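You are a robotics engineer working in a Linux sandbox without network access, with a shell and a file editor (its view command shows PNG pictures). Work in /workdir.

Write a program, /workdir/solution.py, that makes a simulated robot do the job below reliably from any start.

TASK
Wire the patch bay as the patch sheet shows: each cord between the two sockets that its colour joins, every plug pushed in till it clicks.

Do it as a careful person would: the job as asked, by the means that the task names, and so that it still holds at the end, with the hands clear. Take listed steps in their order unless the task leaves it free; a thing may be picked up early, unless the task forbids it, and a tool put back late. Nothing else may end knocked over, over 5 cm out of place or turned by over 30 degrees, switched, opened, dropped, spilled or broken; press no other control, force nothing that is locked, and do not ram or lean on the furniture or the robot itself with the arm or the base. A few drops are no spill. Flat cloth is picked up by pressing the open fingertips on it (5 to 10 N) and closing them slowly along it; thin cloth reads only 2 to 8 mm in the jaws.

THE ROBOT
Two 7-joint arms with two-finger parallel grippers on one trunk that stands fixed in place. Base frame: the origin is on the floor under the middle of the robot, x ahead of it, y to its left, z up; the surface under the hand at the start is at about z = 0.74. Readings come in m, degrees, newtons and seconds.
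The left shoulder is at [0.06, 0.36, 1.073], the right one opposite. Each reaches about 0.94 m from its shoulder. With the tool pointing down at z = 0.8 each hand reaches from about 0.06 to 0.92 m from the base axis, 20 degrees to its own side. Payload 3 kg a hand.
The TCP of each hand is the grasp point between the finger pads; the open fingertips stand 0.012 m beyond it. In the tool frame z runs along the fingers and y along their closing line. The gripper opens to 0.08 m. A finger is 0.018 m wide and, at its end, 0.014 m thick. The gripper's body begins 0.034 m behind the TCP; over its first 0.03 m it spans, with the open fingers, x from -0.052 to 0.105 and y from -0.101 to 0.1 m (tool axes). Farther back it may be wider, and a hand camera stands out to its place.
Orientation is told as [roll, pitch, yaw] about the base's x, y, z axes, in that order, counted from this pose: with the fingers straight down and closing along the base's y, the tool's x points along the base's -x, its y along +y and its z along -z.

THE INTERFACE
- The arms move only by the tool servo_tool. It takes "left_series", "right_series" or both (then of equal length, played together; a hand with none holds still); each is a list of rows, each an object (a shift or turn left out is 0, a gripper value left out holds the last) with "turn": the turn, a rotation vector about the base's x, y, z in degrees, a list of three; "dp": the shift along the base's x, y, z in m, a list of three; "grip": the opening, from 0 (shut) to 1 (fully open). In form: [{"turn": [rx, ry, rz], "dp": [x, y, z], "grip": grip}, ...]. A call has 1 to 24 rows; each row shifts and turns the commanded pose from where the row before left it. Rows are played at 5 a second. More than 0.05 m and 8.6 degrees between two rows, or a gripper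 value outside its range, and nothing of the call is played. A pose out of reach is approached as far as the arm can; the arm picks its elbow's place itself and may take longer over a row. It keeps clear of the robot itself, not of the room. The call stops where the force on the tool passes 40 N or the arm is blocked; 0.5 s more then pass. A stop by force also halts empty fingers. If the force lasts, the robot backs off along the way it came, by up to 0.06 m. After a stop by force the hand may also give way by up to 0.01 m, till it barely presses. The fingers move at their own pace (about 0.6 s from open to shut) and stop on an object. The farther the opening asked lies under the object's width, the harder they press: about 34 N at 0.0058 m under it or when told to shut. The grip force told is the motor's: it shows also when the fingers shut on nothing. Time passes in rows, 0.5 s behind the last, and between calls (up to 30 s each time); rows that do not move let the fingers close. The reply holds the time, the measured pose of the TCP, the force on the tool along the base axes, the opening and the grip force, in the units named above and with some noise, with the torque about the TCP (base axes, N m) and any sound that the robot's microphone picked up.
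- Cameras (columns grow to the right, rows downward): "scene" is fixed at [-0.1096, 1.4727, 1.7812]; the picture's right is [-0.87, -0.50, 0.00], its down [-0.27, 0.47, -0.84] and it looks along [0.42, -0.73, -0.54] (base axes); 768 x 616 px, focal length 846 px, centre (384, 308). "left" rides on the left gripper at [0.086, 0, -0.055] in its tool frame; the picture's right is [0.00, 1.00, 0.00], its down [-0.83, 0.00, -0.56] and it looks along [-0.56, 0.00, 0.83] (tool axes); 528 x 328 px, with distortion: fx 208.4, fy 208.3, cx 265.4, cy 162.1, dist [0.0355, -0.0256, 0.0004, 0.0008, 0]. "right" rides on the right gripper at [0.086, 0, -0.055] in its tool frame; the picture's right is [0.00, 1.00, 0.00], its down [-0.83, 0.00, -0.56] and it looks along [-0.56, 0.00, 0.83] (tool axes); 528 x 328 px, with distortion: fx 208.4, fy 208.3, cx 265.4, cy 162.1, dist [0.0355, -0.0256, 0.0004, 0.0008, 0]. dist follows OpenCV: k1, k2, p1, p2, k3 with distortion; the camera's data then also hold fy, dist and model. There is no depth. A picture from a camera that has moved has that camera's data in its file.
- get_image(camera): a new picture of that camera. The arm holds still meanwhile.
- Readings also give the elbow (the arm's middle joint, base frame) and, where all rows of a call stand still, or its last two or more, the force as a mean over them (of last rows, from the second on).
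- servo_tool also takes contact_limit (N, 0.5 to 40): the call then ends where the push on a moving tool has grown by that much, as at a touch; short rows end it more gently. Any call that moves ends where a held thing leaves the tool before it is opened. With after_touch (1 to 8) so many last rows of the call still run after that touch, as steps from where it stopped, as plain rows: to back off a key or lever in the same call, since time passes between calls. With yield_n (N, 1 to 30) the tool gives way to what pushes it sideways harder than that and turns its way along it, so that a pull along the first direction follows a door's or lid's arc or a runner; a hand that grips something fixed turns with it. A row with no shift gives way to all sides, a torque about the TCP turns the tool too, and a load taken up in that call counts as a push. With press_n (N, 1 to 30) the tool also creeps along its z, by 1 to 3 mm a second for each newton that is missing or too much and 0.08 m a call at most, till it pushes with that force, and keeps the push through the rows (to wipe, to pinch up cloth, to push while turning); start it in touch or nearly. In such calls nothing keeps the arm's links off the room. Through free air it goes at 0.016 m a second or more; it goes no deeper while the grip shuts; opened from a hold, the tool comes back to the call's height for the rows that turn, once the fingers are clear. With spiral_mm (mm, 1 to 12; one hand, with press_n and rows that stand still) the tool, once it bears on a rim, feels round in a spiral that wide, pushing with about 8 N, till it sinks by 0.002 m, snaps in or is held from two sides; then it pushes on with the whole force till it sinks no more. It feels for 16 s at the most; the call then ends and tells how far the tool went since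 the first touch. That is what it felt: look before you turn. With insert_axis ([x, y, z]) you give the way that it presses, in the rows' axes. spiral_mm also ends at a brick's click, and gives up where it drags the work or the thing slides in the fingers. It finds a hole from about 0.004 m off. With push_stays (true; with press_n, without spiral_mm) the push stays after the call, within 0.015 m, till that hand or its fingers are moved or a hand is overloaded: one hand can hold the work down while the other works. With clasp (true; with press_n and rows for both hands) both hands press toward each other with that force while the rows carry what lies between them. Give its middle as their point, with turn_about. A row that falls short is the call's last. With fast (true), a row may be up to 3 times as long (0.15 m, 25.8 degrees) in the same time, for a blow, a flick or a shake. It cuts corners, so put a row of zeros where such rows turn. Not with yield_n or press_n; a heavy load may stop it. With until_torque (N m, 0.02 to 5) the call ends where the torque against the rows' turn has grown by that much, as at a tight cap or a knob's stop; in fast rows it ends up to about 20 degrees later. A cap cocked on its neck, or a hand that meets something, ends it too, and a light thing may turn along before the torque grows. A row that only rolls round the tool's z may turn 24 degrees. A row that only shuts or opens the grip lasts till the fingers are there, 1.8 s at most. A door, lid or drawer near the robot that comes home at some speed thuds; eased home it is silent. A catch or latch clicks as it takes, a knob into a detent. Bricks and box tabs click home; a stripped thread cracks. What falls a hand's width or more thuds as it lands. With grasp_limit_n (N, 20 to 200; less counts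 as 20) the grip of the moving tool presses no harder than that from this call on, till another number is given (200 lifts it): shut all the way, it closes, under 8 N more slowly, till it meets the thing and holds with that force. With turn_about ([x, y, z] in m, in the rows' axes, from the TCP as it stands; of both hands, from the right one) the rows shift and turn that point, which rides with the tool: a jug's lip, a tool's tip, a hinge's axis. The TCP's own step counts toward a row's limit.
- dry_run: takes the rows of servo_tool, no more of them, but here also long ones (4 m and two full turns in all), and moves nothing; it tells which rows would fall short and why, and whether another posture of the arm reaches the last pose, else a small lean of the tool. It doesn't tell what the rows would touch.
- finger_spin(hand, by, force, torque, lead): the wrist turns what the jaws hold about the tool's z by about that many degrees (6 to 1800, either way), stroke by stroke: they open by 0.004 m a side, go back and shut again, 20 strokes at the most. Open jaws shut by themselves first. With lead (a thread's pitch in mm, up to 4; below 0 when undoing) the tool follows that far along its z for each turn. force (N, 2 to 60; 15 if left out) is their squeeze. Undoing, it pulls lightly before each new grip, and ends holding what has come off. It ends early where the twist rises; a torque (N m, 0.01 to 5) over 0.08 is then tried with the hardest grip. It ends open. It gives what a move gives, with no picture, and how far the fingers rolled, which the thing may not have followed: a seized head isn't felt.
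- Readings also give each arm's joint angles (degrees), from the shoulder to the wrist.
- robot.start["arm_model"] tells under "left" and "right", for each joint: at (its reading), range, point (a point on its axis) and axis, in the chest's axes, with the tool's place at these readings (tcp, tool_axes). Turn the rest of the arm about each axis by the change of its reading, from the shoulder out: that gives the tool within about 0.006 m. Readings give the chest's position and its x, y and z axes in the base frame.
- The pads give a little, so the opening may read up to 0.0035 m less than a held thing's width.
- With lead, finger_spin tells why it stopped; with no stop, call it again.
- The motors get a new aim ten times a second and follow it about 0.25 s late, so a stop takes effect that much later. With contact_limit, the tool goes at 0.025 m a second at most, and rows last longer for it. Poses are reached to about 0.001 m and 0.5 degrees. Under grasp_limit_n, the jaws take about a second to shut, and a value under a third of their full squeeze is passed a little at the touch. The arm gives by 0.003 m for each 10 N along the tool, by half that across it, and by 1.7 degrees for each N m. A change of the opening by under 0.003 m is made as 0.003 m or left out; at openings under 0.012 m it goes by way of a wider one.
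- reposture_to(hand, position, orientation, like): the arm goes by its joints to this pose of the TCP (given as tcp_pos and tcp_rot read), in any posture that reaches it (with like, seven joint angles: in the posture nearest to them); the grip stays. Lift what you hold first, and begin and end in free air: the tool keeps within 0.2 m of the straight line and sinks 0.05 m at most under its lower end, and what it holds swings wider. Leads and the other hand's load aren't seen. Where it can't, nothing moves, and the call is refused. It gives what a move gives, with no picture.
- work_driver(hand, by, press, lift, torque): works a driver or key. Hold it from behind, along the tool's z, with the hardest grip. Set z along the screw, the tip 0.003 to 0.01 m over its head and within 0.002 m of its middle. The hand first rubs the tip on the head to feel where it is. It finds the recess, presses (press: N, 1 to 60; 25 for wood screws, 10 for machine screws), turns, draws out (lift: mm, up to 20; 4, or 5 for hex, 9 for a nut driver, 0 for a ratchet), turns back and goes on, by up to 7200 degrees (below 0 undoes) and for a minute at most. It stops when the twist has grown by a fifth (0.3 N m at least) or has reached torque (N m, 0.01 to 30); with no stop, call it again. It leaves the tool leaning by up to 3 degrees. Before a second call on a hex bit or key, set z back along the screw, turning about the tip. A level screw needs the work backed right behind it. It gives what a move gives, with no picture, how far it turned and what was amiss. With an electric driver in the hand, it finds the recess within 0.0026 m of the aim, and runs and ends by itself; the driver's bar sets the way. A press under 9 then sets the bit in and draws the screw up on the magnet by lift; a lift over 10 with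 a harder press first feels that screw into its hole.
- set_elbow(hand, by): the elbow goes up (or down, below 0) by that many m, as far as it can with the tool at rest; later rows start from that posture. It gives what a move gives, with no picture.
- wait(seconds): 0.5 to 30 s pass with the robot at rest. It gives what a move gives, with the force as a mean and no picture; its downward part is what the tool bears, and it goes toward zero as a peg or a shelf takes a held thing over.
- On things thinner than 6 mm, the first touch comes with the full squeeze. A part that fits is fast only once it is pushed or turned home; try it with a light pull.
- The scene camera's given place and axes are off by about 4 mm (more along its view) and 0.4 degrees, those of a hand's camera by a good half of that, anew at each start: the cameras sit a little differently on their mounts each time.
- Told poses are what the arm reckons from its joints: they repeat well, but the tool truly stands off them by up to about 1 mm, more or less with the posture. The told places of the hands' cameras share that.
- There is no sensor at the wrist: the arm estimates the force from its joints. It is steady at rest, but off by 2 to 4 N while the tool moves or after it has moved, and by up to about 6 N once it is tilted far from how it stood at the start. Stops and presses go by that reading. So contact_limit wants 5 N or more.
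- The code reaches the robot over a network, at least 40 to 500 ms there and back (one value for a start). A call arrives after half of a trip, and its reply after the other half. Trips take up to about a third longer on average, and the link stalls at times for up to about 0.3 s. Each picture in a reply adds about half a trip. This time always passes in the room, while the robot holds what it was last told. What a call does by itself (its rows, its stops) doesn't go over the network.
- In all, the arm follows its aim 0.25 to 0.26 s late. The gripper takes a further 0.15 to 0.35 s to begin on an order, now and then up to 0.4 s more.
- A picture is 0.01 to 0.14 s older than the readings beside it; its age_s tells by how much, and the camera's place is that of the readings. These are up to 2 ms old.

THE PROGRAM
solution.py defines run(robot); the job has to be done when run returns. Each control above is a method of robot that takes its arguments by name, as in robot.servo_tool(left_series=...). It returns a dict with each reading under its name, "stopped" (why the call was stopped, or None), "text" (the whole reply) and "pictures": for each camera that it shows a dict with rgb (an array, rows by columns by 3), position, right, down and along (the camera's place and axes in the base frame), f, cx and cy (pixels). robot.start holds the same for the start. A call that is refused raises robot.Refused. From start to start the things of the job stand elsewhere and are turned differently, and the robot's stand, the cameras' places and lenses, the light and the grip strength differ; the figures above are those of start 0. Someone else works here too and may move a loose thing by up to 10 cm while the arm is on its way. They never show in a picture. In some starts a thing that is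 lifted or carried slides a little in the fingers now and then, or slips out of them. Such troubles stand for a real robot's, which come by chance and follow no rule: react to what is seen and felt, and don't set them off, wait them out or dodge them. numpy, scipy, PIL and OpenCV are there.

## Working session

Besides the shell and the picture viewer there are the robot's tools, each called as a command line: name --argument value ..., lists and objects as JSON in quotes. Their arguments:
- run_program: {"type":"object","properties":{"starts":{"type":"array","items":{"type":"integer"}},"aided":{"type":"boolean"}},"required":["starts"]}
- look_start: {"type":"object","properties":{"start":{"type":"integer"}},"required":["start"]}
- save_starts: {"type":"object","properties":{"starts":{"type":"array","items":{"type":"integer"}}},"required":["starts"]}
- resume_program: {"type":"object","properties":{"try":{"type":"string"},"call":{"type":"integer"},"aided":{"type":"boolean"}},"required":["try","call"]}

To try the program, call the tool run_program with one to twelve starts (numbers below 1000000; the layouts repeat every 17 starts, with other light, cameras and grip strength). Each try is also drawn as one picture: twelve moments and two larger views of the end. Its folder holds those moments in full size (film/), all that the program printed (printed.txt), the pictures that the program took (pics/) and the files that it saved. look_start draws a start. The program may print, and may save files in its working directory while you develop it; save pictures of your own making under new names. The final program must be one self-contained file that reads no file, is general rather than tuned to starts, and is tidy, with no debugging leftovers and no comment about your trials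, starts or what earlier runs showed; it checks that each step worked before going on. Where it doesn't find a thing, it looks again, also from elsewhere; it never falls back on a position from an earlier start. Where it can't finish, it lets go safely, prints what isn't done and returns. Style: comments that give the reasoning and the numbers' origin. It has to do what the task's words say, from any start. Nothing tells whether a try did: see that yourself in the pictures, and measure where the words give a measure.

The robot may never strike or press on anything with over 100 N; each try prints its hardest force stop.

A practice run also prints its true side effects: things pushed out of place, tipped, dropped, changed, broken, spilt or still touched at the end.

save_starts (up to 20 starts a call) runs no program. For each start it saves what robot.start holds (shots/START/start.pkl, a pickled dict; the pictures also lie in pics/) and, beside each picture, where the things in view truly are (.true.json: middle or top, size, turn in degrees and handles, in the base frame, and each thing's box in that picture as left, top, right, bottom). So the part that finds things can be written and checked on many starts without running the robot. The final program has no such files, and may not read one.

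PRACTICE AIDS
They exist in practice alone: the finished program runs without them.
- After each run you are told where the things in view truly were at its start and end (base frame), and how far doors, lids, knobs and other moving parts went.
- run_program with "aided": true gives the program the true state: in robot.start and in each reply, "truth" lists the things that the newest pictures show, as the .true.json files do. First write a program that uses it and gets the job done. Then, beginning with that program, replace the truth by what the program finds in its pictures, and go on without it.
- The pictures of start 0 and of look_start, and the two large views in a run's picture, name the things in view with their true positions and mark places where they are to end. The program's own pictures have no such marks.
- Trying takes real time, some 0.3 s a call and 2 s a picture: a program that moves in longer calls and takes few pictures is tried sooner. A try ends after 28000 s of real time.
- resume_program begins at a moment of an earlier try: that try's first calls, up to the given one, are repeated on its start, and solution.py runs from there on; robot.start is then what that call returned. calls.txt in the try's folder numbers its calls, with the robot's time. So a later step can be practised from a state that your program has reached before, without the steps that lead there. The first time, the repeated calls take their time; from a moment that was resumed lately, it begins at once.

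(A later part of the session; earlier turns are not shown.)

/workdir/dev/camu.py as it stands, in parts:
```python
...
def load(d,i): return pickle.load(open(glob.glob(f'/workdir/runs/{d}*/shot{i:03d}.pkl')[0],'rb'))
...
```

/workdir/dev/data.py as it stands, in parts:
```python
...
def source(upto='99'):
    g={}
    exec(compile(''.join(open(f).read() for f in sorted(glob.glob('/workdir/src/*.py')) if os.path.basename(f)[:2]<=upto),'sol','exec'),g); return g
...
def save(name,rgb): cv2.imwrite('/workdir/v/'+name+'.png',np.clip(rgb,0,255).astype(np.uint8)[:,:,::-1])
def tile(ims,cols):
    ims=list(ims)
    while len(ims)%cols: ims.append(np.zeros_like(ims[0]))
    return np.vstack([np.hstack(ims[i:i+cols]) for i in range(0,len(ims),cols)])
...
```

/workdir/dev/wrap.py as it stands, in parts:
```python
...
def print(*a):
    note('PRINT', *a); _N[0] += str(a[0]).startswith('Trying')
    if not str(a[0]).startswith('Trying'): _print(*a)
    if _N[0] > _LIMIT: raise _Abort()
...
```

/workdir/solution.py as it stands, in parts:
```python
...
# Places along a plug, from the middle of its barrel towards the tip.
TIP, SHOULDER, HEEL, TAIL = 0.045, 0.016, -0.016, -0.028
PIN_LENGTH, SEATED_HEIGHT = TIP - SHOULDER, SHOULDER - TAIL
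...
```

run_program --starts '[150,151,152,153,154,155,156,157,158,159,160,161]' --aided false

```text
start 150: the program ran to its end; ended at 1512 s after 570 calls; force stops 0; side effects: none; picture: runs/031_start150/film.png
truly, at the start (base frame, m): green patch cord middle [0.642, 0.283, 0.743]; green cord plug middle [0.554, 0.191, 0.747], turned 129.0 degrees; green cord plug middle [0.53, 0.223, 0.747], turned 126.0 degrees; red patch cord middle [0.547, 0.269, 0.744]; red cord plug middle [0.428, 0.221, 0.747], turned 102.0 degrees; red cord plug middle [0.419, 0.262, 0.747], turned 102.0 degrees; white patch cord middle [0.511, 0.422, 0.743]; white cord plug middle [0.404, 0.352, 0.747], turned 115.0 degrees; white cord plug middle [0.387, 0.39, 0.747], turned -67.0 degrees; blue patch cord middle [0.575, -0.258, 0.744]; blue cord plug middle [0.474, -0.241, 0.747], turned -78.0 degrees; blue cord plug middle [0.466, -0.2, 0.747], turned 101.0 degrees; orange patch cord middle [0.698, -0.394, 0.743]; orange cord plug middle [0.572, -0.416, 0.747], turned -90.0 degrees; orange cord plug middle [0.572, -0.374, 0.747], turned 91.0 degrees; yellow patch cord middle [0.494, -0.472, 0.743]
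truly, at the end (base frame, m): green patch cord middle [0.596, -0.017, 0.856]; green cord plug middle [0.638, -0.028, 0.796], turned -159.0 degrees; green cord plug middle [0.582, -0.114, 0.796], turned -7.0 degrees; red patch cord middle [0.607, 0.059, 0.92]; red cord plug middle [0.582, 0.014, 0.796], turned 79.0 degrees; red cord plug middle [0.638, 0.101, 0.796], turned -123.0 degrees; white patch cord middle [0.603, -0.13, 0.911]; white cord plug middle [0.638, -0.114, 0.796], turned 148.0 degrees; white cord plug middle [0.582, -0.201, 0.796], turned 12.0 degrees; blue patch cord middle [0.643, 0.008, 0.88]; blue cord plug middle [0.582, 0.057, 0.796], turned 177.0 degrees; blue cord plug middle [0.638, -0.071, 0.796], turned -47.0 degrees; orange patch cord middle [0.579, -0.143, 0.908]; orange cord plug middle [0.582, -0.072, 0.796], turned -83.0 degrees; orange cord plug middle [0.638, -0.201, 0.796], turned 102.0 degrees; yellow patch cord middle [0.632, 0.078, 0.917]
Trying again: the right arm's joints would throw it off its way.
Trying again: the right arm's joints would throw it off its way.
Trying again: the right arm's joints would throw it off its way.
Trying again: the right arm's joints would throw it off its way.
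Trying again: the blue plug was not seen hanging still.
Trying again: the yellow plug slipped out of the left hand.
All cords are wired.

start 151: the program ran to its end; ended at 1490 s after 495 calls; force stops 0; side effects: none; picture: runs/031_start151/film.png
truly, at the start (base frame, m): green patch cord middle [0.618, 0.265, 0.744]; green cord plug middle [0.489, 0.277, 0.747], turned 63.0 degrees; green cord plug middle [0.51, 0.314, 0.747], turned -119.0 degrees; red patch cord middle [0.662, 0.393, 0.743]; red cord plug middle [0.534, 0.387, 0.747], turned -98.0 degrees; red cord plug middle [0.539, 0.429, 0.747], turned 84.0 degrees; white patch cord middle [0.517, 0.523, 0.743]; white cord plug middle [0.403, 0.466, 0.747], turned 108.0 degrees; white cord plug middle [0.39, 0.506, 0.747], turned -74.0 degrees; blue patch cord middle [0.523, -0.133, 0.743]; blue cord plug middle [0.423, -0.129, 0.747], turned -69.0 degrees; blue cord plug middle [0.408, -0.09, 0.747], turned 111.0 degrees; orange patch cord middle [0.743, -0.319, 0.743]; orange cord plug middle [0.617, -0.341, 0.747], turned -90.0 degrees; orange cord plug middle [0.617, -0.299, 0.747], turned 91.0 degrees; yellow patch cord middle [0.606, -0.386, 0.743]
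truly, at the end (base frame, m): green patch cord middle [0.648, 0.04, 0.813]; green cord plug middle [0.582, -0.014, 0.796], turned 84.0 degrees; green cord plug middle [0.638, 0.071, 0.796], turned 170.0 degrees; red patch cord middle [0.581, 0.173, 0.912]; red cord plug middle [0.638, 0.201, 0.796], turned -124.0 degrees; red cord plug middle [0.582, 0.115, 0.796], turned 82.0 degrees; white patch cord middle [0.667, -0.077, 0.873]; white cord plug middle [0.582, -0.101, 0.796], turned 13.0 degrees; white cord plug middle [0.638, -0.015, 0.796], turned -140.0 degrees; blue patch cord middle [0.644, 0.12, 0.885]; blue cord plug middle [0.582, 0.157, 0.796], turned -177.0 degrees; blue cord plug middle [0.638, 0.028, 0.796], turned -44.0 degrees; orange patch cord middle [0.635, -0.025, 0.91]; orange cord plug middle [0.638, -0.101, 0.795], turned 123.0 degrees; orange cord plug middle [0.582, 0.028, 0.796], turned -83.0 degrees; yellow patch cord middle [0.628, 0.191, 0.917]
Trying again: the white plug is no longer where it was.
All cords are wired.

start 152: the program ran to its end; ended at 1344 s after 467 calls; force stops 0; side effects: none; picture: runs/031_start152/film.png
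truly, at the start (base frame, m): green patch cord middle [0.57, 0.209, 0.743]; green cord plug middle [0.443, 0.18, 0.747], turned 84.0 degrees; green cord plug middle [0.449, 0.222, 0.747], turned -98.0 degrees; red patch cord middle [0.649, 0.309, 0.743]; red cord plug middle [0.528, 0.272, 0.747], turned 102.0 degrees; red cord plug middle [0.52, 0.309, 0.747], turned 96.0 degrees; white patch cord middle [0.621, 0.34, 0.746]; white cord plug middle [0.509, 0.409, 0.747], turned 49.0 degrees; white cord plug middle [0.559, 0.453, 0.747], turned 37.0 degrees; blue patch cord middle [0.587, -0.188, 0.745]; blue cord plug middle [0.499, -0.166, 0.747], turned -74.0 degrees; blue cord plug middle [0.488, -0.125, 0.747], turned 106.0 degrees; orange patch cord middle [0.564, -0.281, 0.743]; orange cord plug middle [0.46, -0.355, 0.747], turned -64.0 degrees; orange cord plug middle [0.442, -0.317, 0.747], turned 116.0 degrees; yellow patch cord middle [0.694, -0.43, 0.743]
truly, at the end (base frame, m): green patch cord middle [0.657, 0.02, 0.87]; green cord plug middle [0.688, 0.021, 0.796], turned -153.0 degrees; green cord plug middle [0.632, -0.065, 0.796], turned -18.0 degrees; red patch cord middle [0.685, 0.089, 0.912]; red cord plug middle [0.632, 0.065, 0.796], turned 77.0 degrees; red cord plug middle [0.688, 0.15, 0.796], turned -101.0 degrees; white patch cord middle [0.683, -0.119, 0.913]; white cord plug middle [0.632, -0.151, 0.796], turned 26.0 degrees; white cord plug middle [0.688, -0.065, 0.796], turned -173.0 degrees; blue patch cord middle [0.694, 0.054, 0.859]; blue cord plug middle [0.688, -0.022, 0.796], turned 169.0 degrees; blue cord plug middle [0.632, 0.108, 0.796], turned -91.0 degrees; orange patch cord middle [0.634, -0.098, 0.911]; orange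 cord plug middle [0.632, -0.022, 0.796], turned -97.0 degrees; orange cord plug middle [0.688, -0.151, 0.796], turned 124.0 degrees; yellow patch cord middle [0.68, 0.15, 0.914]
Trying again: the white plug was not seen hanging still.
All cords are wired.

start 153: the program ran to its end; ended at 1834 s after 617 calls; force stops 0; side effects: none; picture: runs/031_start153/film.png
truly, at the start (base frame, m): green patch cord middle [0.548, 0.262, 0.744]; green cord plug middle [0.44, 0.234, 0.747], turned 58.0 degrees; green cord plug middle [0.463, 0.269, 0.747], turned 63.0 degrees; red patch cord middle [0.63, 0.46, 0.743]; red cord plug middle [0.514, 0.408, 0.747], turned -76.0 degrees; red cord plug middle [0.503, 0.448, 0.747], turned 105.0 degrees; white patch cord middle [0.813, 0.55, 0.743]; white cord plug middle [0.686, 0.532, 0.747], turned 90.0 degrees; white cord plug middle [0.687, 0.574, 0.747], turned -92.0 degrees; blue patch cord middle [0.606, -0.113, 0.744]; blue cord plug middle [0.493, -0.14, 0.747], turned -68.0 degrees; blue cord plug middle [0.477, -0.101, 0.747], turned 113.0 degrees; orange patch cord middle [0.604, -0.218, 0.743]; orange cord plug middle [0.487, -0.269, 0.747], turned -77.0 degrees; orange cord plug middle [0.477, -0.228, 0.747], turned 104.0 degrees; yellow patch cord middle [0.585, -0.419, 0.743]
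truly, at the end (base frame, m): green patch cord middle [0.71, 0.085, 0.838]; green cord plug middle [0.632, 0.035, 0.796], turned -22.0 degrees; green cord plug middle [0.688, 0.121, 0.796], turned -127.0 degrees; red patch cord middle [0.69, 0.186, 0.91]; red cord plug middle [0.632, 0.165, 0.796], turned 69.0 degrees; red cord plug middle [0.688, 0.25, 0.796], turned -99.0 degrees; white patch cord middle [0.61, 0.021, 0.884]; white cord plug middle [0.632, -0.051, 0.796], turned -104.0 degrees; white cord plug middle [0.688, 0.035, 0.796], turned -179.0 degrees; blue patch cord middle [0.711, 0.164, 0.851]; blue cord plug middle [0.632, 0.207, 0.796], turned 178.0 degrees; blue cord plug middle [0.688, 0.078, 0.796], turned -52.0 degrees; orange patch cord middle [0.709, 0.045, 0.88]; orange cord plug middle [0.688, -0.051, 0.796], turned 92.0 degrees; orange cord plug middle [0.632, 0.078, 0.796], turned -16.0 degrees; yellow patch cord middle [0.667, 0.205, 0.915]
Trying again: the green cord hangs in the hand's way.
Trying again: the blue plug was not seen hanging still.
Trying again: the left hand did not arrive (stopped in row 13 (left hand): the held thing left the tool; the commanded pose is now the measured one).
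Trying again: the right hand did not arrive (stopped in row 6 (left hand): the held thing left the tool; the commanded pose is now the measured one).
Trying again: the left hand did not arrive (stopped in row 12 (left hand): the held thing left the tool; the commanded pose is now the measured one).
All cords are wired.

start 154: the program ran to its end; ended at 1606 s after 614 calls; force stops 0; side effects: none; picture: runs/031_start154/film.png
truly, at the start (base frame, m): green patch cord middle [0.592, 0.329, 0.743]; green cord plug middle [0.476, 0.275, 0.747], turned 106.0 degrees; green cord plug middle [0.465, 0.316, 0.747], turned -76.0 degrees; red patch cord middle [0.773, 0.409, 0.743]; red cord plug middle [0.645, 0.417, 0.747], turned -104.0 degrees; red cord plug middle [0.655, 0.458, 0.747], turned 77.0 degrees; white patch cord middle [0.747, 0.565, 0.743]; white cord plug middle [0.621, 0.542, 0.747], turned 92.0 degrees; white cord plug middle [0.621, 0.584, 0.747], turned -90.0 degrees; blue patch cord middle [0.588, -0.091, 0.744]; blue cord plug middle [0.512, -0.072, 0.747], turned -66.0 degrees; blue cord plug middle [0.494, -0.033, 0.747], turned 115.0 degrees; orange patch cord middle [0.635, -0.228, 0.743]; orange cord plug middle [0.515, -0.179, 0.747], turned 56.0 degrees; orange cord plug middle [0.541, -0.144, 0.747], turned 63.0 degrees; yellow patch cord middle [0.668, -0.215, 0.746]
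truly, at the end (base frame, m): green patch cord middle [0.695, 0.052, 0.904]; green cord plug middle [0.632, 0.036, 0.796], turned 38.0 degrees; green cord plug middle [0.688, 0.122, 0.796], turned -101.0 degrees; red patch cord middle [0.637, 0.213, 0.916]; red cord plug middle [0.688, 0.251, 0.796], turned -112.0 degrees; red cord plug middle [0.632, 0.165, 0.796], turned 86.0 degrees; white patch cord middle [0.716, -0.023, 0.884]; white cord plug middle [0.632, -0.05, 0.796], turned 9.0 degrees; white cord plug middle [0.688, 0.036, 0.796], turned -112.0 degrees; blue patch cord middle [0.635, 0.097, 0.83]; blue cord plug middle [0.688, 0.079, 0.796], turned -48.0 degrees; blue cord plug middle [0.632, 0.207, 0.796], turned 153.0 degrees; orange patch cord middle [0.681, 0.022, 0.913]; orange cord plug middle [0.688, -0.051, 0.796], turned 108.0 degrees; orange cord plug middle [0.632, 0.078, 0.796], turned -75.0 degrees; yellow patch cord middle [0.664, 0.201, 0.914]
Trying again: the blue cord hangs in the hand's way.
Trying again: the blue cord hangs in the hand's way.
All cords are wired.

start 155: the program ran to its end; ended at 1669 s after 584 calls; force stops 0; side effects: none; picture: runs/031_start155/film.png
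truly, at the start (base frame, m): green patch cord middle [0.558, 0.333, 0.745]; green cord plug middle [0.434, 0.291, 0.747], turned 100.0 degrees; green cord plug middle [0.435, 0.332, 0.747], turned 100.0 degrees; red patch cord middle [0.656, 0.411, 0.752]; red cord plug middle [0.53, 0.4, 0.747], turned -83.0 degrees; red cord plug middle [0.536, 0.443, 0.747], turned -107.0 degrees; white patch cord middle [0.516, 0.396, 0.745]; white cord plug middle [0.39, 0.413, 0.747], turned -105.0 degrees; white cord plug middle [0.402, 0.453, 0.747], turned -107.0 degrees; blue patch cord middle [0.51, -0.158, 0.743]; blue cord plug middle [0.384, -0.14, 0.747], turned -108.0 degrees; blue cord plug middle [0.396, -0.1, 0.747], turned 73.0 degrees; orange patch cord middle [0.604, -0.231, 0.743]; orange cord plug middle [0.493, -0.294, 0.747], turned -70.0 degrees; orange cord plug middle [0.478, -0.255, 0.747], turned 111.0 degrees; yellow patch cord middle [0.751, -0.37, 0.743]
truly, at the end (base frame, m): green patch cord middle [0.603, 0.025, 0.918]; green cord plug middle [0.638, 0.071, 0.796], turned -98.0 degrees; green cord plug middle [0.582, -0.015, 0.796], turned 28.0 degrees; red patch cord middle [0.589, 0.163, 0.916]; red cord plug middle [0.638, 0.201, 0.796], turned -124.0 degrees; red cord plug middle [0.582, 0.114, 0.796], turned 81.0 degrees; white patch cord middle [0.603, 0.001, 0.879]; white cord plug middle [0.638, -0.015, 0.796], turned 133.0 degrees; white cord plug middle [0.582, -0.1, 0.796], turned 18.0 degrees; blue patch cord middle [0.599, 0.069, 0.899]; blue cord plug middle [0.582, 0.157, 0.796], turned 10.0 degrees; blue cord plug middle [0.638, 0.028, 0.796], turned -136.0 degrees; orange patch cord middle [0.583, -0.037, 0.84]; orange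 cord plug middle [0.638, -0.101, 0.796], turned -142.0 degrees; orange cord plug middle [0.581, 0.028, 0.796], turned -85.0 degrees; yellow patch cord middle [0.646, 0.22, 0.806]
Trying again: the green plug was not seen hanging still.
Trying again: the right hand did not arrive (stopped in row 8 (left hand): the held thing left the tool; the commanded pose is now the measured one).
Trying again: the right hand did not arrive (stopped in row 7 (left hand): the force on the tool changed by as much as was asked; the commanded pose now lies on the row's line, as far along as the tool got).
Trying again: the right hand did not arrive (stopped in row 4 (right hand): the held thing left the tool; the commanded pose is now the measured one).
All cords are wired.

start 156: the program ran to its end; ended at 1862 s after 667 calls; force stops 0; side effects: none; picture: runs/031_start156/film.png
truly, at the start (base frame, m): green patch cord middle [0.703, 0.161, 0.744]; green cord plug middle [0.579, 0.139, 0.747], turned -114.0 degrees; green cord plug middle [0.596, 0.178, 0.747], turned -114.0 degrees; red patch cord middle [0.69, 0.292, 0.743]; red cord plug middle [0.575, 0.237, 0.747], turned -74.0 degrees; red cord plug middle [0.563, 0.277, 0.747], turned 107.0 degrees; white patch cord middle [0.654, 0.388, 0.743]; white cord plug middle [0.528, 0.364, 0.747], turned 92.0 degrees; white cord plug middle [0.527, 0.406, 0.747], turned -89.0 degrees; blue patch cord middle [0.632, -0.269, 0.743]; blue cord plug middle [0.523, -0.301, 0.747], turned -63.0 degrees; blue cord plug middle [0.504, -0.264, 0.747], turned 117.0 degrees; orange patch cord middle [0.768, -0.425, 0.743]; orange cord plug middle [0.64, -0.419, 0.747], turned -102.0 degrees; orange cord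 plug middle [0.649, -0.378, 0.747], turned 79.0 degrees; yellow patch cord middle [0.657, -0.421, 0.744]
truly, at the end (base frame, m): green patch cord middle [0.758, -0.07, 0.833]; green cord plug middle [0.682, -0.115, 0.796], turned 85.0 degrees; green cord plug middle [0.738, -0.028, 0.796], turned -152.0 degrees; red patch cord middle [0.691, 0.059, 0.916]; red cord plug middle [0.738, 0.1, 0.796], turned -93.0 degrees; red cord plug middle [0.682, 0.015, 0.796], turned 84.0 degrees; white patch cord middle [0.751, -0.182, 0.895]; white cord plug middle [0.682, -0.201, 0.796], turned -6.0 degrees; white cord plug middle [0.738, -0.115, 0.796], turned 172.0 degrees; blue patch cord middle [0.772, 0.003, 0.843]; blue cord plug middle [0.738, -0.072, 0.796], turned 129.0 degrees; blue cord plug middle [0.682, 0.057, 0.796], turned 6.0 degrees; orange patch cord middle [0.709, -0.153, 0.915]; orange cord plug middle [0.682, -0.072, 0.796], turned -95.0 degrees; orange cord plug middle [0.738, -0.201, 0.796], turned -97.0 degrees; yellow patch cord middle [0.688, 0.038, 0.821]
Trying again: the left hand did not arrive (stopped in row 1 (right hand): the held thing left the tool; the commanded pose is now the measured one).
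Trying again: the right hand missed the yellow plug.
Trying again: the right hand did not arrive (stopped in row 6 (right hand): the held thing left the tool; the commanded pose is now the measured one).
All cords are wired.

start 157: the program ran to its end; ended at 1270 s after 416 calls; force stops 0; side effects: none; picture: runs/031_start157/film.png
truly, at the start (base frame, m): green patch cord middle [0.56, 0.218, 0.745]; green cord plug middle [0.455, 0.142, 0.747], turned -72.0 degrees; green cord plug middle [0.442, 0.182, 0.747], turned -73.0 degrees; red patch cord middle [0.582, 0.274, 0.743]; red cord plug middle [0.457, 0.303, 0.747], turned -114.0 degrees; red cord plug middle [0.474, 0.342, 0.747], turned 68.0 degrees; white patch cord middle [0.557, 0.501, 0.743]; white cord plug middle [0.456, 0.423, 0.747], turned 119.0 degrees; white cord plug middle [0.436, 0.46, 0.747], turned -63.0 degrees; blue patch cord middle [0.551, -0.217, 0.743]; blue cord plug middle [0.432, -0.232, 0.747], turned -79.0 degrees; blue cord plug middle [0.424, -0.191, 0.747], turned 101.0 degrees; orange patch cord middle [0.573, -0.319, 0.743]; orange cord plug middle [0.451, -0.355, 0.747], turned -83.0 degrees; orange cord plug middle [0.446, -0.313, 0.747], turned 98.0 degrees; yellow patch cord middle [0.568, -0.485, 0.743]
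truly, at the end (base frame, m): green patch cord middle [0.595, 0.003, 0.906]; green cord plug middle [0.638, 0.021, 0.796], turned 176.0 degrees; green cord plug middle [0.582, -0.065, 0.796], turned -10.0 degrees; red patch cord middle [0.583, 0.117, 0.914]; red cord plug middle [0.638, 0.15, 0.796], turned -123.0 degrees; red cord plug middle [0.582, 0.065, 0.796], turned 83.0 degrees; white patch cord middle [0.663, -0.128, 0.848]; white cord plug middle [0.582, -0.151, 0.796], turned 28.0 degrees; white cord plug middle [0.638, -0.065, 0.796], turned 156.0 degrees; blue patch cord middle [0.587, 0.036, 0.904]; blue cord plug middle [0.582, 0.107, 0.796], turned 5.0 degrees; blue cord plug middle [0.638, -0.022, 0.796], turned 168.0 degrees; orange patch cord middle [0.629, -0.074, 0.912]; orange cord plug middle [0.638, -0.151, 0.796], turned 123.0 degrees; orange cord plug middle [0.582, -0.022, 0.796], turned -82.0 degrees; yellow patch cord middle [0.601, 0.07, 0.887]
All cords are wired.

start 158: the program ran to its end; ended at 1517 s after 520 calls; force stops 0; side effects: none; picture: runs/031_start158/film.png
truly, at the start (base frame, m): green patch cord middle [0.626, 0.273, 0.743]; green cord plug middle [0.503, 0.241, 0.747], turned 96.0 degrees; green cord plug middle [0.499, 0.282, 0.747], turned -85.0 degrees; red patch cord middle [0.69, 0.328, 0.743]; red cord plug middle [0.562, 0.326, 0.747], turned -99.0 degrees; red cord plug middle [0.568, 0.367, 0.747], turned 82.0 degrees; white patch cord middle [0.582, 0.41, 0.743]; white cord plug middle [0.466, 0.351, 0.747], turned 96.0 degrees; white cord plug middle [0.462, 0.393, 0.747], turned -84.0 degrees; blue patch cord middle [0.561, -0.221, 0.744]; blue cord plug middle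 [0.437, -0.252, 0.747], turned 95.0 degrees; blue cord plug middle [0.434, -0.21, 0.747], turned 95.0 degrees; orange patch cord middle [0.625, -0.304, 0.743]; orange cord plug middle [0.508, -0.355, 0.747], turned -76.0 degrees; orange cord plug middle [0.498, -0.314, 0.747], turned 105.0 degrees; yellow patch cord middle [0.597, -0.404, 0.743]
truly, at the end (base frame, m): green patch cord middle [0.641, -0.04, 0.913]; green cord plug middle [0.688, 0.021, 0.796], turned -95.0 degrees; green cord plug middle [0.632, -0.064, 0.796], turned 60.0 degrees; red patch cord middle [0.605, 0.146, 0.87]; red cord plug middle [0.688, 0.151, 0.796], turned -178.0 degrees; red cord plug middle [0.632, 0.065, 0.795], turned 75.0 degrees; white patch cord middle [0.642, -0.072, 0.904]; white cord plug middle [0.688, -0.064, 0.796], turned 151.0 degrees; white cord plug middle [0.632, -0.151, 0.796], turned 27.0 degrees; blue patch cord middle [0.707, 0.074, 0.885]; blue cord plug middle [0.688, -0.021, 0.796], turned 135.0 degrees; blue cord plug middle [0.632, 0.107, 0.796], turned 37.0 degrees; orange patch cord middle [0.605, -0.107, 0.872]; orange cord plug middle [0.632, -0.022, 0.796], turned -54.0 degrees; orange cord plug middle [0.688, -0.151, 0.796], turned 126.0 degrees; yellow patch cord middle [0.679, 0.149, 0.915]
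Trying again: the left hand did not arrive (stopped in row 9 (right hand): the held thing left the tool; the commanded pose is now the measured one).
Trying again: the right hand did not arrive (stopped in row 14 (right hand): the held thing left the tool; the commanded pose is now the measured one).
Trying again: the orange plug slipped out of the left hand.
All cords are wired.

start 159: the program ran to its end; ended at 1416 s after 470 calls; force stops 0; side effects: none; picture: runs/031_start159/film.png
truly, at the start (base frame, m): green patch cord middle [0.536, 0.275, 0.743]; green cord plug middle [0.431, 0.207, 0.747], turned 118.0 degrees; green cord plug middle [0.411, 0.244, 0.747], turned -63.0 degrees; red patch cord middle [0.732, 0.34, 0.743]; red cord plug middle [0.605, 0.327, 0.747], turned -94.0 degrees; red cord plug middle [0.608, 0.369, 0.747], turned 87.0 degrees; white patch cord middle [0.567, 0.421, 0.743]; white cord plug middle [0.464, 0.346, 0.747], turned 117.0 degrees; white cord plug middle [0.445, 0.383, 0.747], turned -64.0 degrees; blue patch cord middle [0.499, -0.164, 0.743]; blue cord plug middle [0.405, -0.157, 0.747], turned -68.0 degrees; blue cord plug middle [0.389, -0.118, 0.747], turned 112.0 degrees; orange patch cord middle [0.59, -0.401, 0.743]; orange cord plug middle [0.466, -0.371, 0.747], turned -114.0 degrees; orange cord plug middle [0.482, -0.332, 0.747], turned 67.0 degrees; yellow patch cord middle [0.723, -0.461, 0.743]
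truly, at the end (base frame, m): green patch cord middle [0.656, -0.015, 0.872]; green cord plug middle [0.582, -0.064, 0.796], turned -26.0 degrees; green cord plug middle [0.638, 0.021, 0.796], turned -170.0 degrees; red patch cord middle [0.586, 0.114, 0.915]; red cord plug middle [0.638, 0.15, 0.796], turned -122.0 degrees; red cord plug middle [0.582, 0.064, 0.796], turned 82.0 degrees; white patch cord middle [0.602, -0.079, 0.91]; white cord plug middle [0.638, -0.065, 0.796], turned 152.0 degrees; white cord plug middle [0.582, -0.151, 0.796], turned 6.0 degrees; blue patch cord middle [0.658, 0.043, 0.88]; blue cord plug middle [0.638, -0.022, 0.796], turned 135.0 degrees; blue cord plug middle [0.582, 0.107, 0.796], turned 8.0 degrees; orange patch cord middle [0.582, -0.092, 0.91]; orange cord plug middle [0.582, -0.022, 0.796], turned -85.0 degrees; orange cord plug middle [0.638, -0.151, 0.796], turned 103.0 degrees; yellow patch cord middle [0.609, 0.093, 0.911]
Trying again: the green plug was not seen hanging still.
Trying again: the blue plug was not seen hanging still.
All cords are wired.

start 160: the program ran to its end; ended at 1241 s after 453 calls; force stops 0; side effects: none; picture: runs/031_start160/film.png
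truly, at the start (base frame, m): green patch cord middle [0.663, 0.37, 0.743]; green cord plug middle [0.537, 0.348, 0.747], turned 6.0 degrees; green cord plug middle [0.537, 0.389, 0.748], turned -96.0 degrees; red patch cord middle [0.54, 0.352, 0.744]; red cord plug middle [0.416, 0.383, 0.747], turned -113.0 degrees; red cord plug middle [0.432, 0.422, 0.747], turned -113.0 degrees; white patch cord middle [0.581, 0.559, 0.743]; white cord plug middle [0.457, 0.527, 0.747], turned 96.0 degrees; white cord plug middle [0.454, 0.569, 0.747], turned -86.0 degrees; blue patch cord middle [0.672, -0.19, 0.743]; blue cord plug middle [0.545, -0.188, 0.747], turned 85.0 degrees; blue cord plug middle [0.551, -0.147, 0.747], turned 78.0 degrees; orange patch cord middle [0.712, -0.262, 0.743]; orange cord plug middle [0.582, -0.269, 0.747], turned 91.0 degrees; orange cord plug middle [0.591, -0.234, 0.747], turned -96.0 degrees; yellow patch cord middle [0.516, -0.277, 0.743]
truly, at the end (base frame, m): green patch cord middle [0.653, 0.065, 0.811]; green cord plug middle [0.582, 0.035, 0.796], turned 85.0 degrees; green cord plug middle [0.638, 0.121, 0.796], turned 140.0 degrees; red patch cord middle [0.589, 0.22, 0.915]; red cord plug middle [0.638, 0.25, 0.796], turned -120.0 degrees; red cord plug middle [0.582, 0.164, 0.796], turned 80.0 degrees; white patch cord middle [0.63, -0.017, 0.916]; white cord plug middle [0.582, -0.051, 0.796], turned 28.0 degrees; white cord plug middle [0.638, 0.035, 0.796], turned -142.0 degrees; blue patch cord middle [0.635, 0.16, 0.909]; blue cord plug middle [0.638, 0.078, 0.796], turned 131.0 degrees; blue cord plug middle [0.582, 0.207, 0.796], turned -59.0 degrees; orange patch cord middle [0.584, 0.0, 0.911]; orange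 cord plug middle [0.582, 0.078, 0.796], turned -93.0 degrees; orange cord plug middle [0.638, -0.051, 0.796], turned 127.0 degrees; yellow patch cord middle [0.642, 0.244, 0.909]
All cords are wired.

start 161: the program ran to its end; ended at 1453 s after 525 calls; force stops 0; side effects: none; picture: runs/031_start161/film.png
truly, at the start (base frame, m): green patch cord middle [0.675, 0.143, 0.743]; green cord plug middle [0.552, 0.106, 0.747], turned 98.0 degrees; green cord plug middle [0.547, 0.148, 0.747], turned -84.0 degrees; red patch cord middle [0.572, 0.177, 0.743]; red cord plug middle [0.446, 0.149, 0.747], turned -95.0 degrees; red cord plug middle [0.449, 0.191, 0.747], turned 85.0 degrees; white patch cord middle [0.649, 0.365, 0.743]; white cord plug middle [0.538, 0.302, 0.747], turned 111.0 degrees; white cord plug middle [0.524, 0.341, 0.747], turned -71.0 degrees; blue patch cord middle [0.569, -0.27, 0.744]; blue cord plug middle [0.492, -0.271, 0.747], turned -53.0 degrees; blue cord plug middle [0.467, -0.238, 0.747], turned 127.0 degrees; orange patch cord middle [0.595, -0.398, 0.743]; orange cord plug middle [0.47, -0.424, 0.747], turned -88.0 degrees; orange cord plug middle [0.468, -0.382, 0.747], turned 93.0 degrees; yellow patch cord middle [0.605, -0.579, 0.743]
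truly, at the end (base frame, m): green patch cord middle [0.713, -0.122, 0.827]; green cord plug middle [0.632, -0.164, 0.796], turned 63.0 degrees; green cord plug middle [0.688, -0.079, 0.796], turned -103.0 degrees; red patch cord middle [0.696, -0.017, 0.905]; red cord plug middle [0.632, -0.036, 0.796], turned -66.0 degrees; red cord plug middle [0.688, 0.05, 0.796], turned -100.0 degrees; white patch cord middle [0.683, -0.224, 0.912]; white cord plug middle [0.632, -0.251, 0.796], turned 21.0 degrees; white cord plug middle [0.688, -0.165, 0.796], turned 165.0 degrees; blue patch cord middle [0.714, -0.056, 0.844]; blue cord plug middle [0.688, -0.122, 0.796], turned 139.0 degrees; blue cord plug middle [0.632, 0.007, 0.796], turned 23.0 degrees; orange patch cord middle [0.632, -0.203, 0.909]; orange cord plug middle [0.632, -0.122, 0.796], turned -83.0 degrees; orange cord plug middle [0.688, -0.251, 0.796], turned 106.0 degrees; yellow patch cord middle [0.656, -0.01, 0.908]
Trying again: the green plug was not seen hanging still.
Trying again: the blue cord hangs in the hand's way.
All cords are wired.
```

```bash
cd /workdir; ls runs/031_start155 runs/031_start155/film; ls runs/031_start155/pics | tail -8; cat runs/031_start155/pics/$(ls runs/031_start155/pics | grep json | tail -1) | head -c 900; cmp solution.py runs/031_start155/solution.py && echo same
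```

```text
runs/031_start155:
calls.txt
film
film.png
pics
printed.txt
solution.py

runs/031_start155/film:
00_0s.png
01_51s.png
02_92s.png
03_164s.png
04_251s.png
05_399s.png
06_557s.png
07_827s.png
08_974s.png
09_1205s.png
10_1414s.png
11_1669s.png
638_right.json
638_right.png
640_right.json
640_right.png
643_right.json
643_right.png
645_right.json
645_right.png
{"position": [0.4696, -0.1365, 1.11], "right": [-0.314, 0.9494, 0.0022], "down": [0.6834, 0.2245, 0.6947], "along": [0.6591, 0.2196, -0.7194], "f": 208.4, "cx": 265.4, "cy": 162.1, "fy": 208.3, "dist": [0.0355, -0.0256, 0.0004, 0.0008, 0], "model": "radial", "age_s": 0.019}same
```

View /workdir/runs/031_start155/film.png

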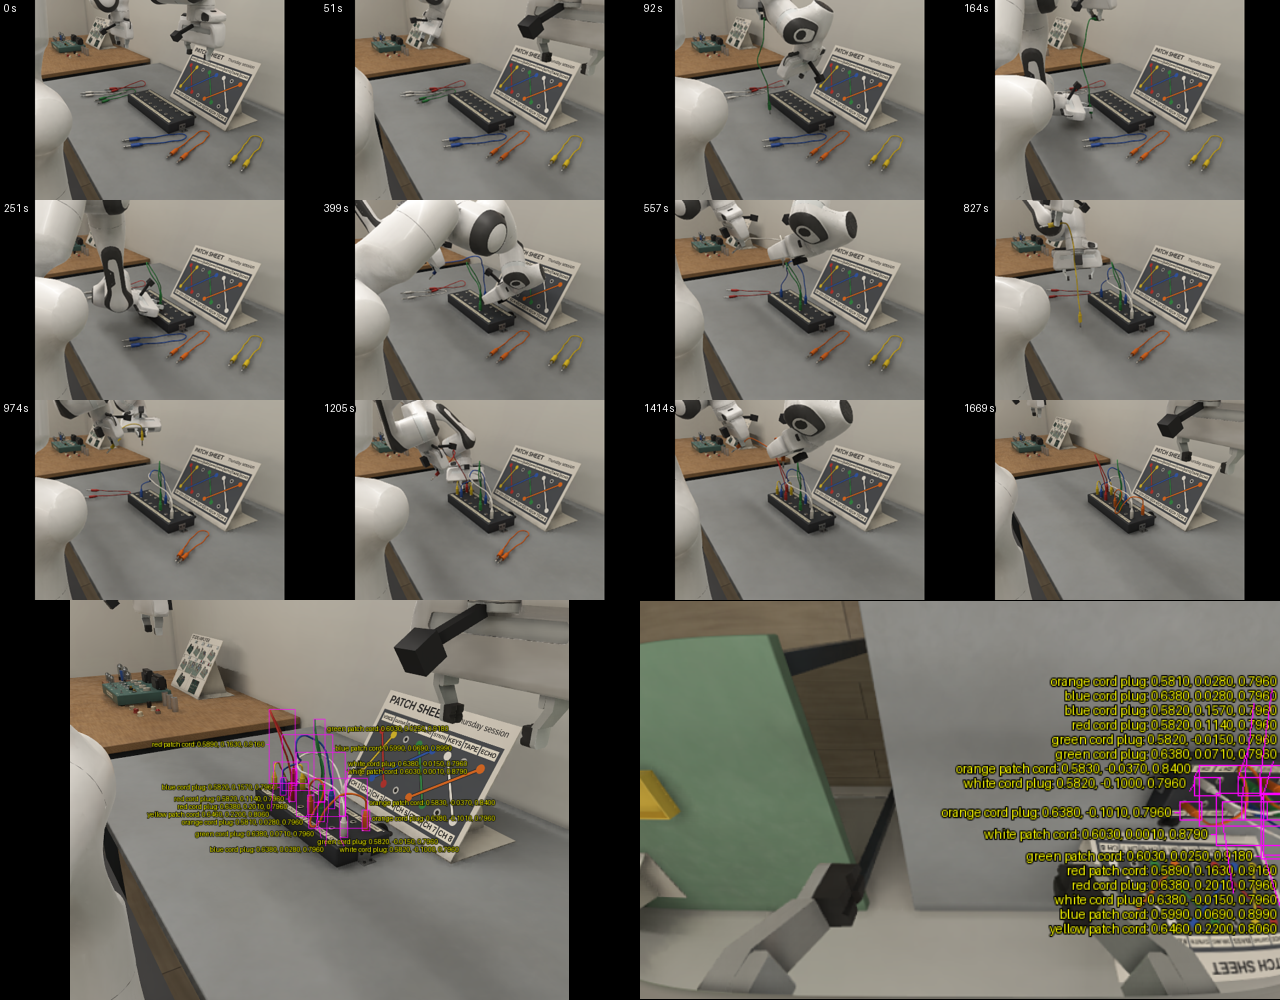

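```bash
cd /workdir/dev; grep -nE "^(BARREL|SHOULDER|HEEL|TIP|TAIL|PIN|SEATED_HEIGHT|BAY_TOP)|^[A-Z_, ]*(SHOULDER|HEEL|BAY_TOP)[A-Z_, ]* =" ../solution.py; cat > ycheck.py <<'E'
from data import *
import json
G=source()
red={150:(.638,.101),151:(.638,.201),152:(.688,.150),153:(.688,.250),154:(.688,.251),155:(.638,.201),156:(.738,.100),157:(.638,.150),158:(.688,.151),159:(.638,.150),160:(.638,.250),161:(.688,.050)}
def proj(c,P):
    R=np.array([c['right'],c['down'],c['along']]); q=(P-c['position'])@R.T
    return cv2.projectPoints(q,np.zeros(3),np.zeros(3),np.array([[c['f'],0,c['cx']],[0,c['fy'],c['cy']],[0,0,1.]]),np.array(c['dist']))[0][:,0]
ims=[]
for s,(x,y) in red.items():
    d=f'../runs/031_start{s}/pics/'; F=sorted(glob.glob(d+'*.json'),key=lambda f:int(os.path.basename(f).split('_')[0]))
    F=[f for f in F[-8:] if 'left' in f and abs(json.load(open(f))['position'][2]-1.07)<.045 and json.load(open(f))['along'][2]>-.8]
    for f in ([F[0],F[-1]] if F else []):
        c=json.load(open(f)); im=cv2.imread(f[:-5]+'.png')
        S={'b2':(x,y-.043),'f1':(x-.056,y),'b1':(x,y),'f3':(x-.056,y-.086)}
        m=proj(c,np.array([[x-.028,y-.035,.80]]))[0]; K=3; h=50
        M=np.array([[K,0,K*(h-m[0])],[0,K,K*(h-m[1])]]); im=cv2.warpAffine(im,M,(2*h*K,2*h*K),flags=cv2.INTER_CUBIC)
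        im=np.clip(im*1.3,0,255).astype(np.uint8)
        for k,(a,b) in S.items():
            for z in (G['BAY_TOP'],G['BAY_TOP']+G['SHOULDER']-G['HEEL']):
                for sg in (1,-1):
                    p=proj(c,np.array([[a,b+sg*.009,z],[a,b+sg*.014,z]]))*K+M[:,2]
                    cv2.line(im,tuple(np.int32(p[0])),tuple(np.int32(p[1])),(255,255,0) if k in('b2','f1') else (255,0,255),1)
        cv2.putText(im,f'{s} '+os.path.basename(f)[:-5],(3,14),0,.5,(255,255,255),1); ims.append(im[:,:,::-1])
save('y1',tile(ims[:12],4)); save('y2',tile(ims[12:],4)); print(len(ims))
E
python ycheck.py
```

```text
166:BAY_TOP = TABLE + 0.048
402:TIP, SHOULDER, HEEL, TAIL = 0.045, 0.016, -0.016, -0.028
403:PIN_LENGTH, SEATED_HEIGHT = TIP - SHOULDER, SHOULDER - TAIL
404:BARREL, PIN = 0.007, 0.0032                   # radii
916:PINCHES = {0.031: 2, TAIL - 0.011: 4}          # place: cost; on the pin, or on the cord just behind the plug
917:PINCH_OPENING = 0.014
24
```

View /workdir/v/y1.png

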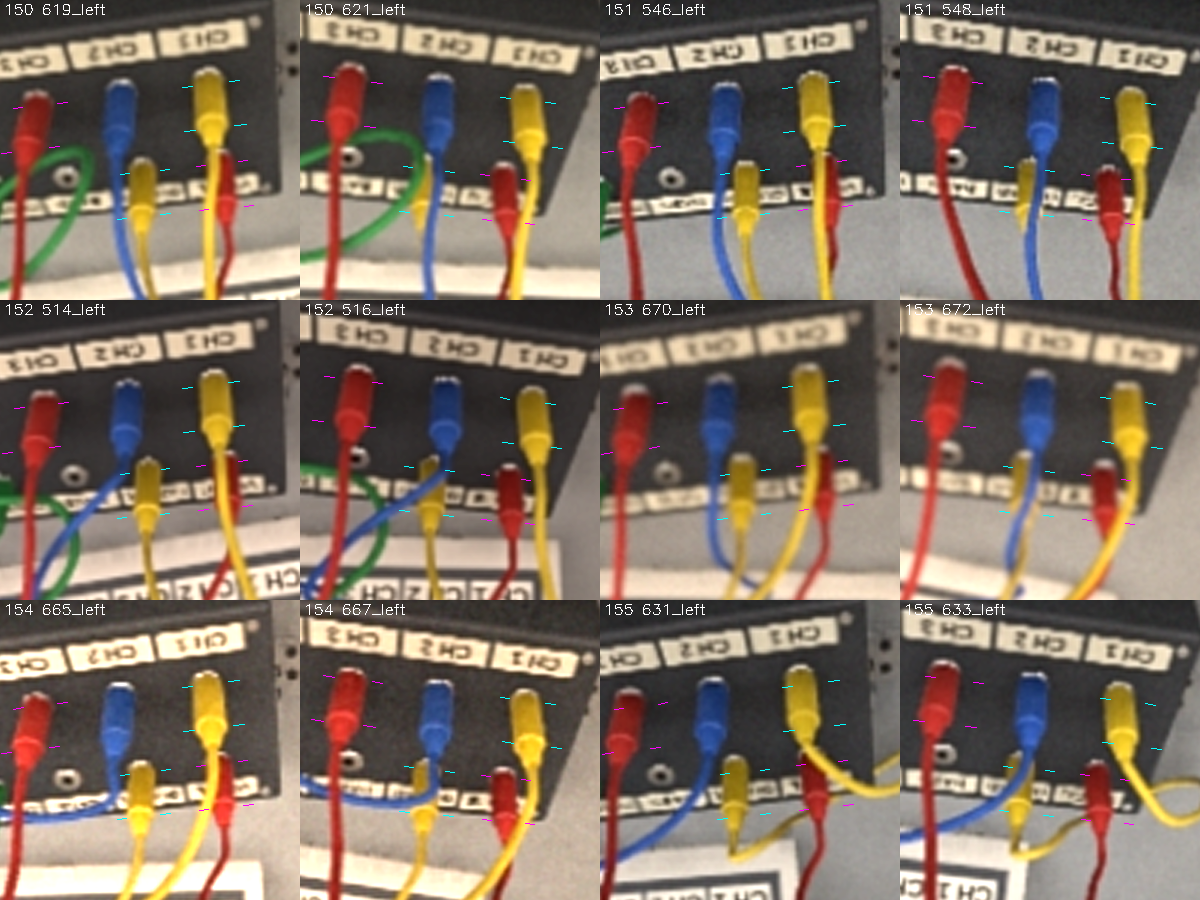

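View /workdir/v/y2.png

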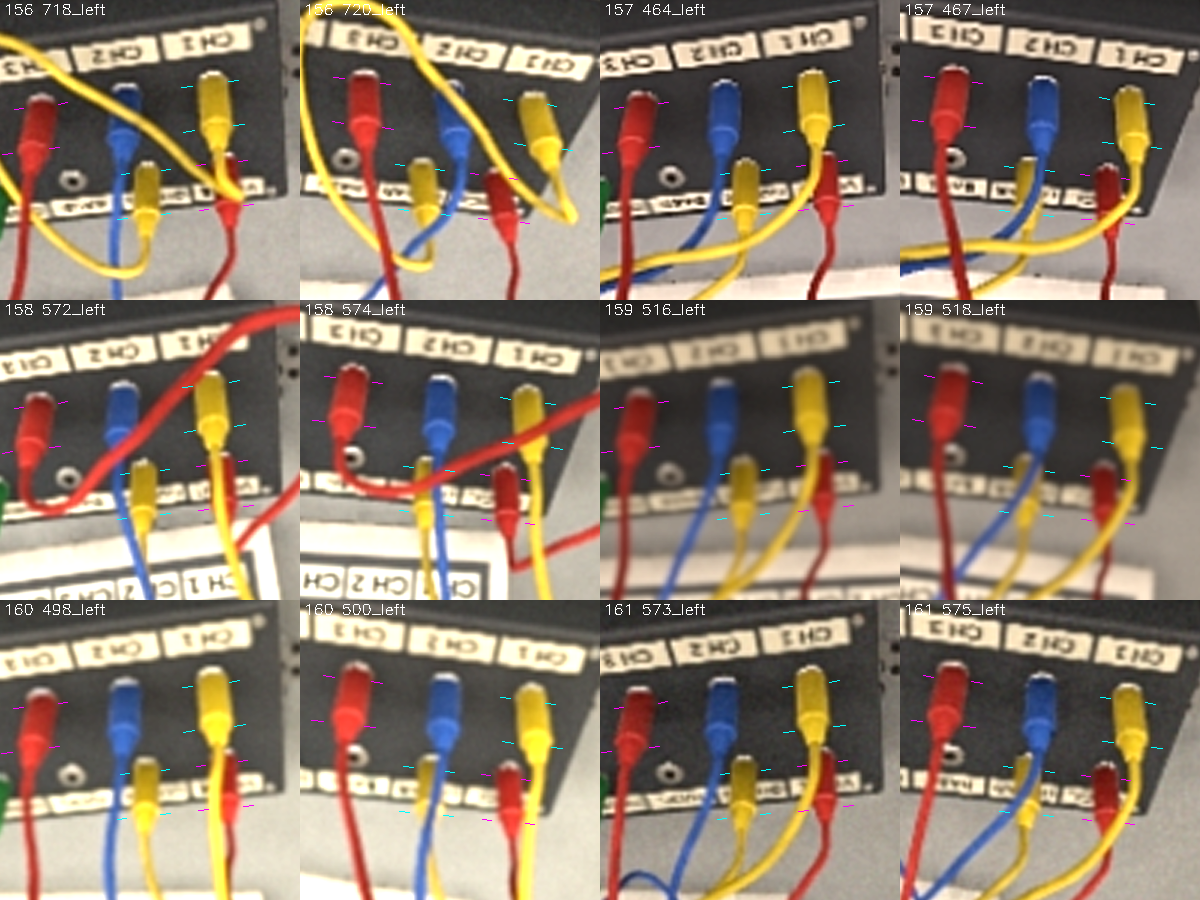

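```bash
cd /workdir/dev; cat > scheck.py <<'E'
from data import *
ims=[]
for s in range(150,162):
    f=sorted(glob.glob(f'../runs/031_start{s}/film/*.png'))[-1]; im=cv2.imread(f)
    F=sorted(glob.glob(f'../runs/031_start{s}/pics/*_left.png'),key=lambda f:int(os.path.basename(f).split('_')[0]))
    import json
    F=[f for f in F[:8] if abs(json.load(open(f[:-4]+'.json'))['position'][2]-1.16)<.005]
    im=cv2.imread(F[0])[::-1,::-1][20:250,90:440].copy(); cv2.putText(im,str(s),(3,14),0,.5,(0,0,255),1); ims.append(im[:,:,::-1])
save('s',tile(ims,4))
E
python scheck.py; cd ..; head -c 600 runs/031_start150/calls.txt; grep -n -E "set_elbow|reposture" runs/031_start150/calls.txt | head -40 | tr '\n' ';'
```

```text
1 1.6 s servo_tool
2 1.6 s get_image
3 3.9 s servo_tool
4 4.0 s get_image
5 5.8 s servo_tool
6 5.8 s get_image
7 7.5 s servo_tool
8 7.6 s get_image
9 11.6 s servo_tool
10 14.3 s servo_tool
11 14.3 s get_image
12 16.3 s servo_tool
13 16.4 s get_image
14 17.4 s servo_tool
15 18.9 s servo_tool
16 18.9 s get_image
17 23.7 s servo_tool
18 27.2 s servo_tool
19 27.2 s get_image
20 29.2 s servo_tool
21 29.2 s get_image
22 31.0 s servo_tool
23 32.7 s servo_tool
24 32.8 s get_image
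25 37.5 s servo_tool
26 37.6 s get_image
27 39.0 s servo_tool
28 39.1 s get_image
29 42.0 s servo_tool
30 45.1 s servo_tool54:54 93.6 s reposture_to;61:61 116.6 s reposture_to;66:66 141.6 s reposture_to;70:70 153.6 s reposture_to;75:75 165.6 s set_elbow;79:79 173.1 s reposture_to;99:99 211.9 s reposture_to;113:113 248.6 s reposture_to;121:121 274.0 s reposture_to;175:175 414.8 s reposture_to;182:182 438.9 s reposture_to;368:368 954.3 s reposture_to;388:388 1008.4 s reposture_to;445:445 1178.7 s reposture_to;451:451 1201.0 s reposture_to;452:452 1202.7 s reposture_to;490:490 1325.9 s reposture_to;502:502 1348.1 s reposture_to;518:518 1421.4 s reposture_to;
```

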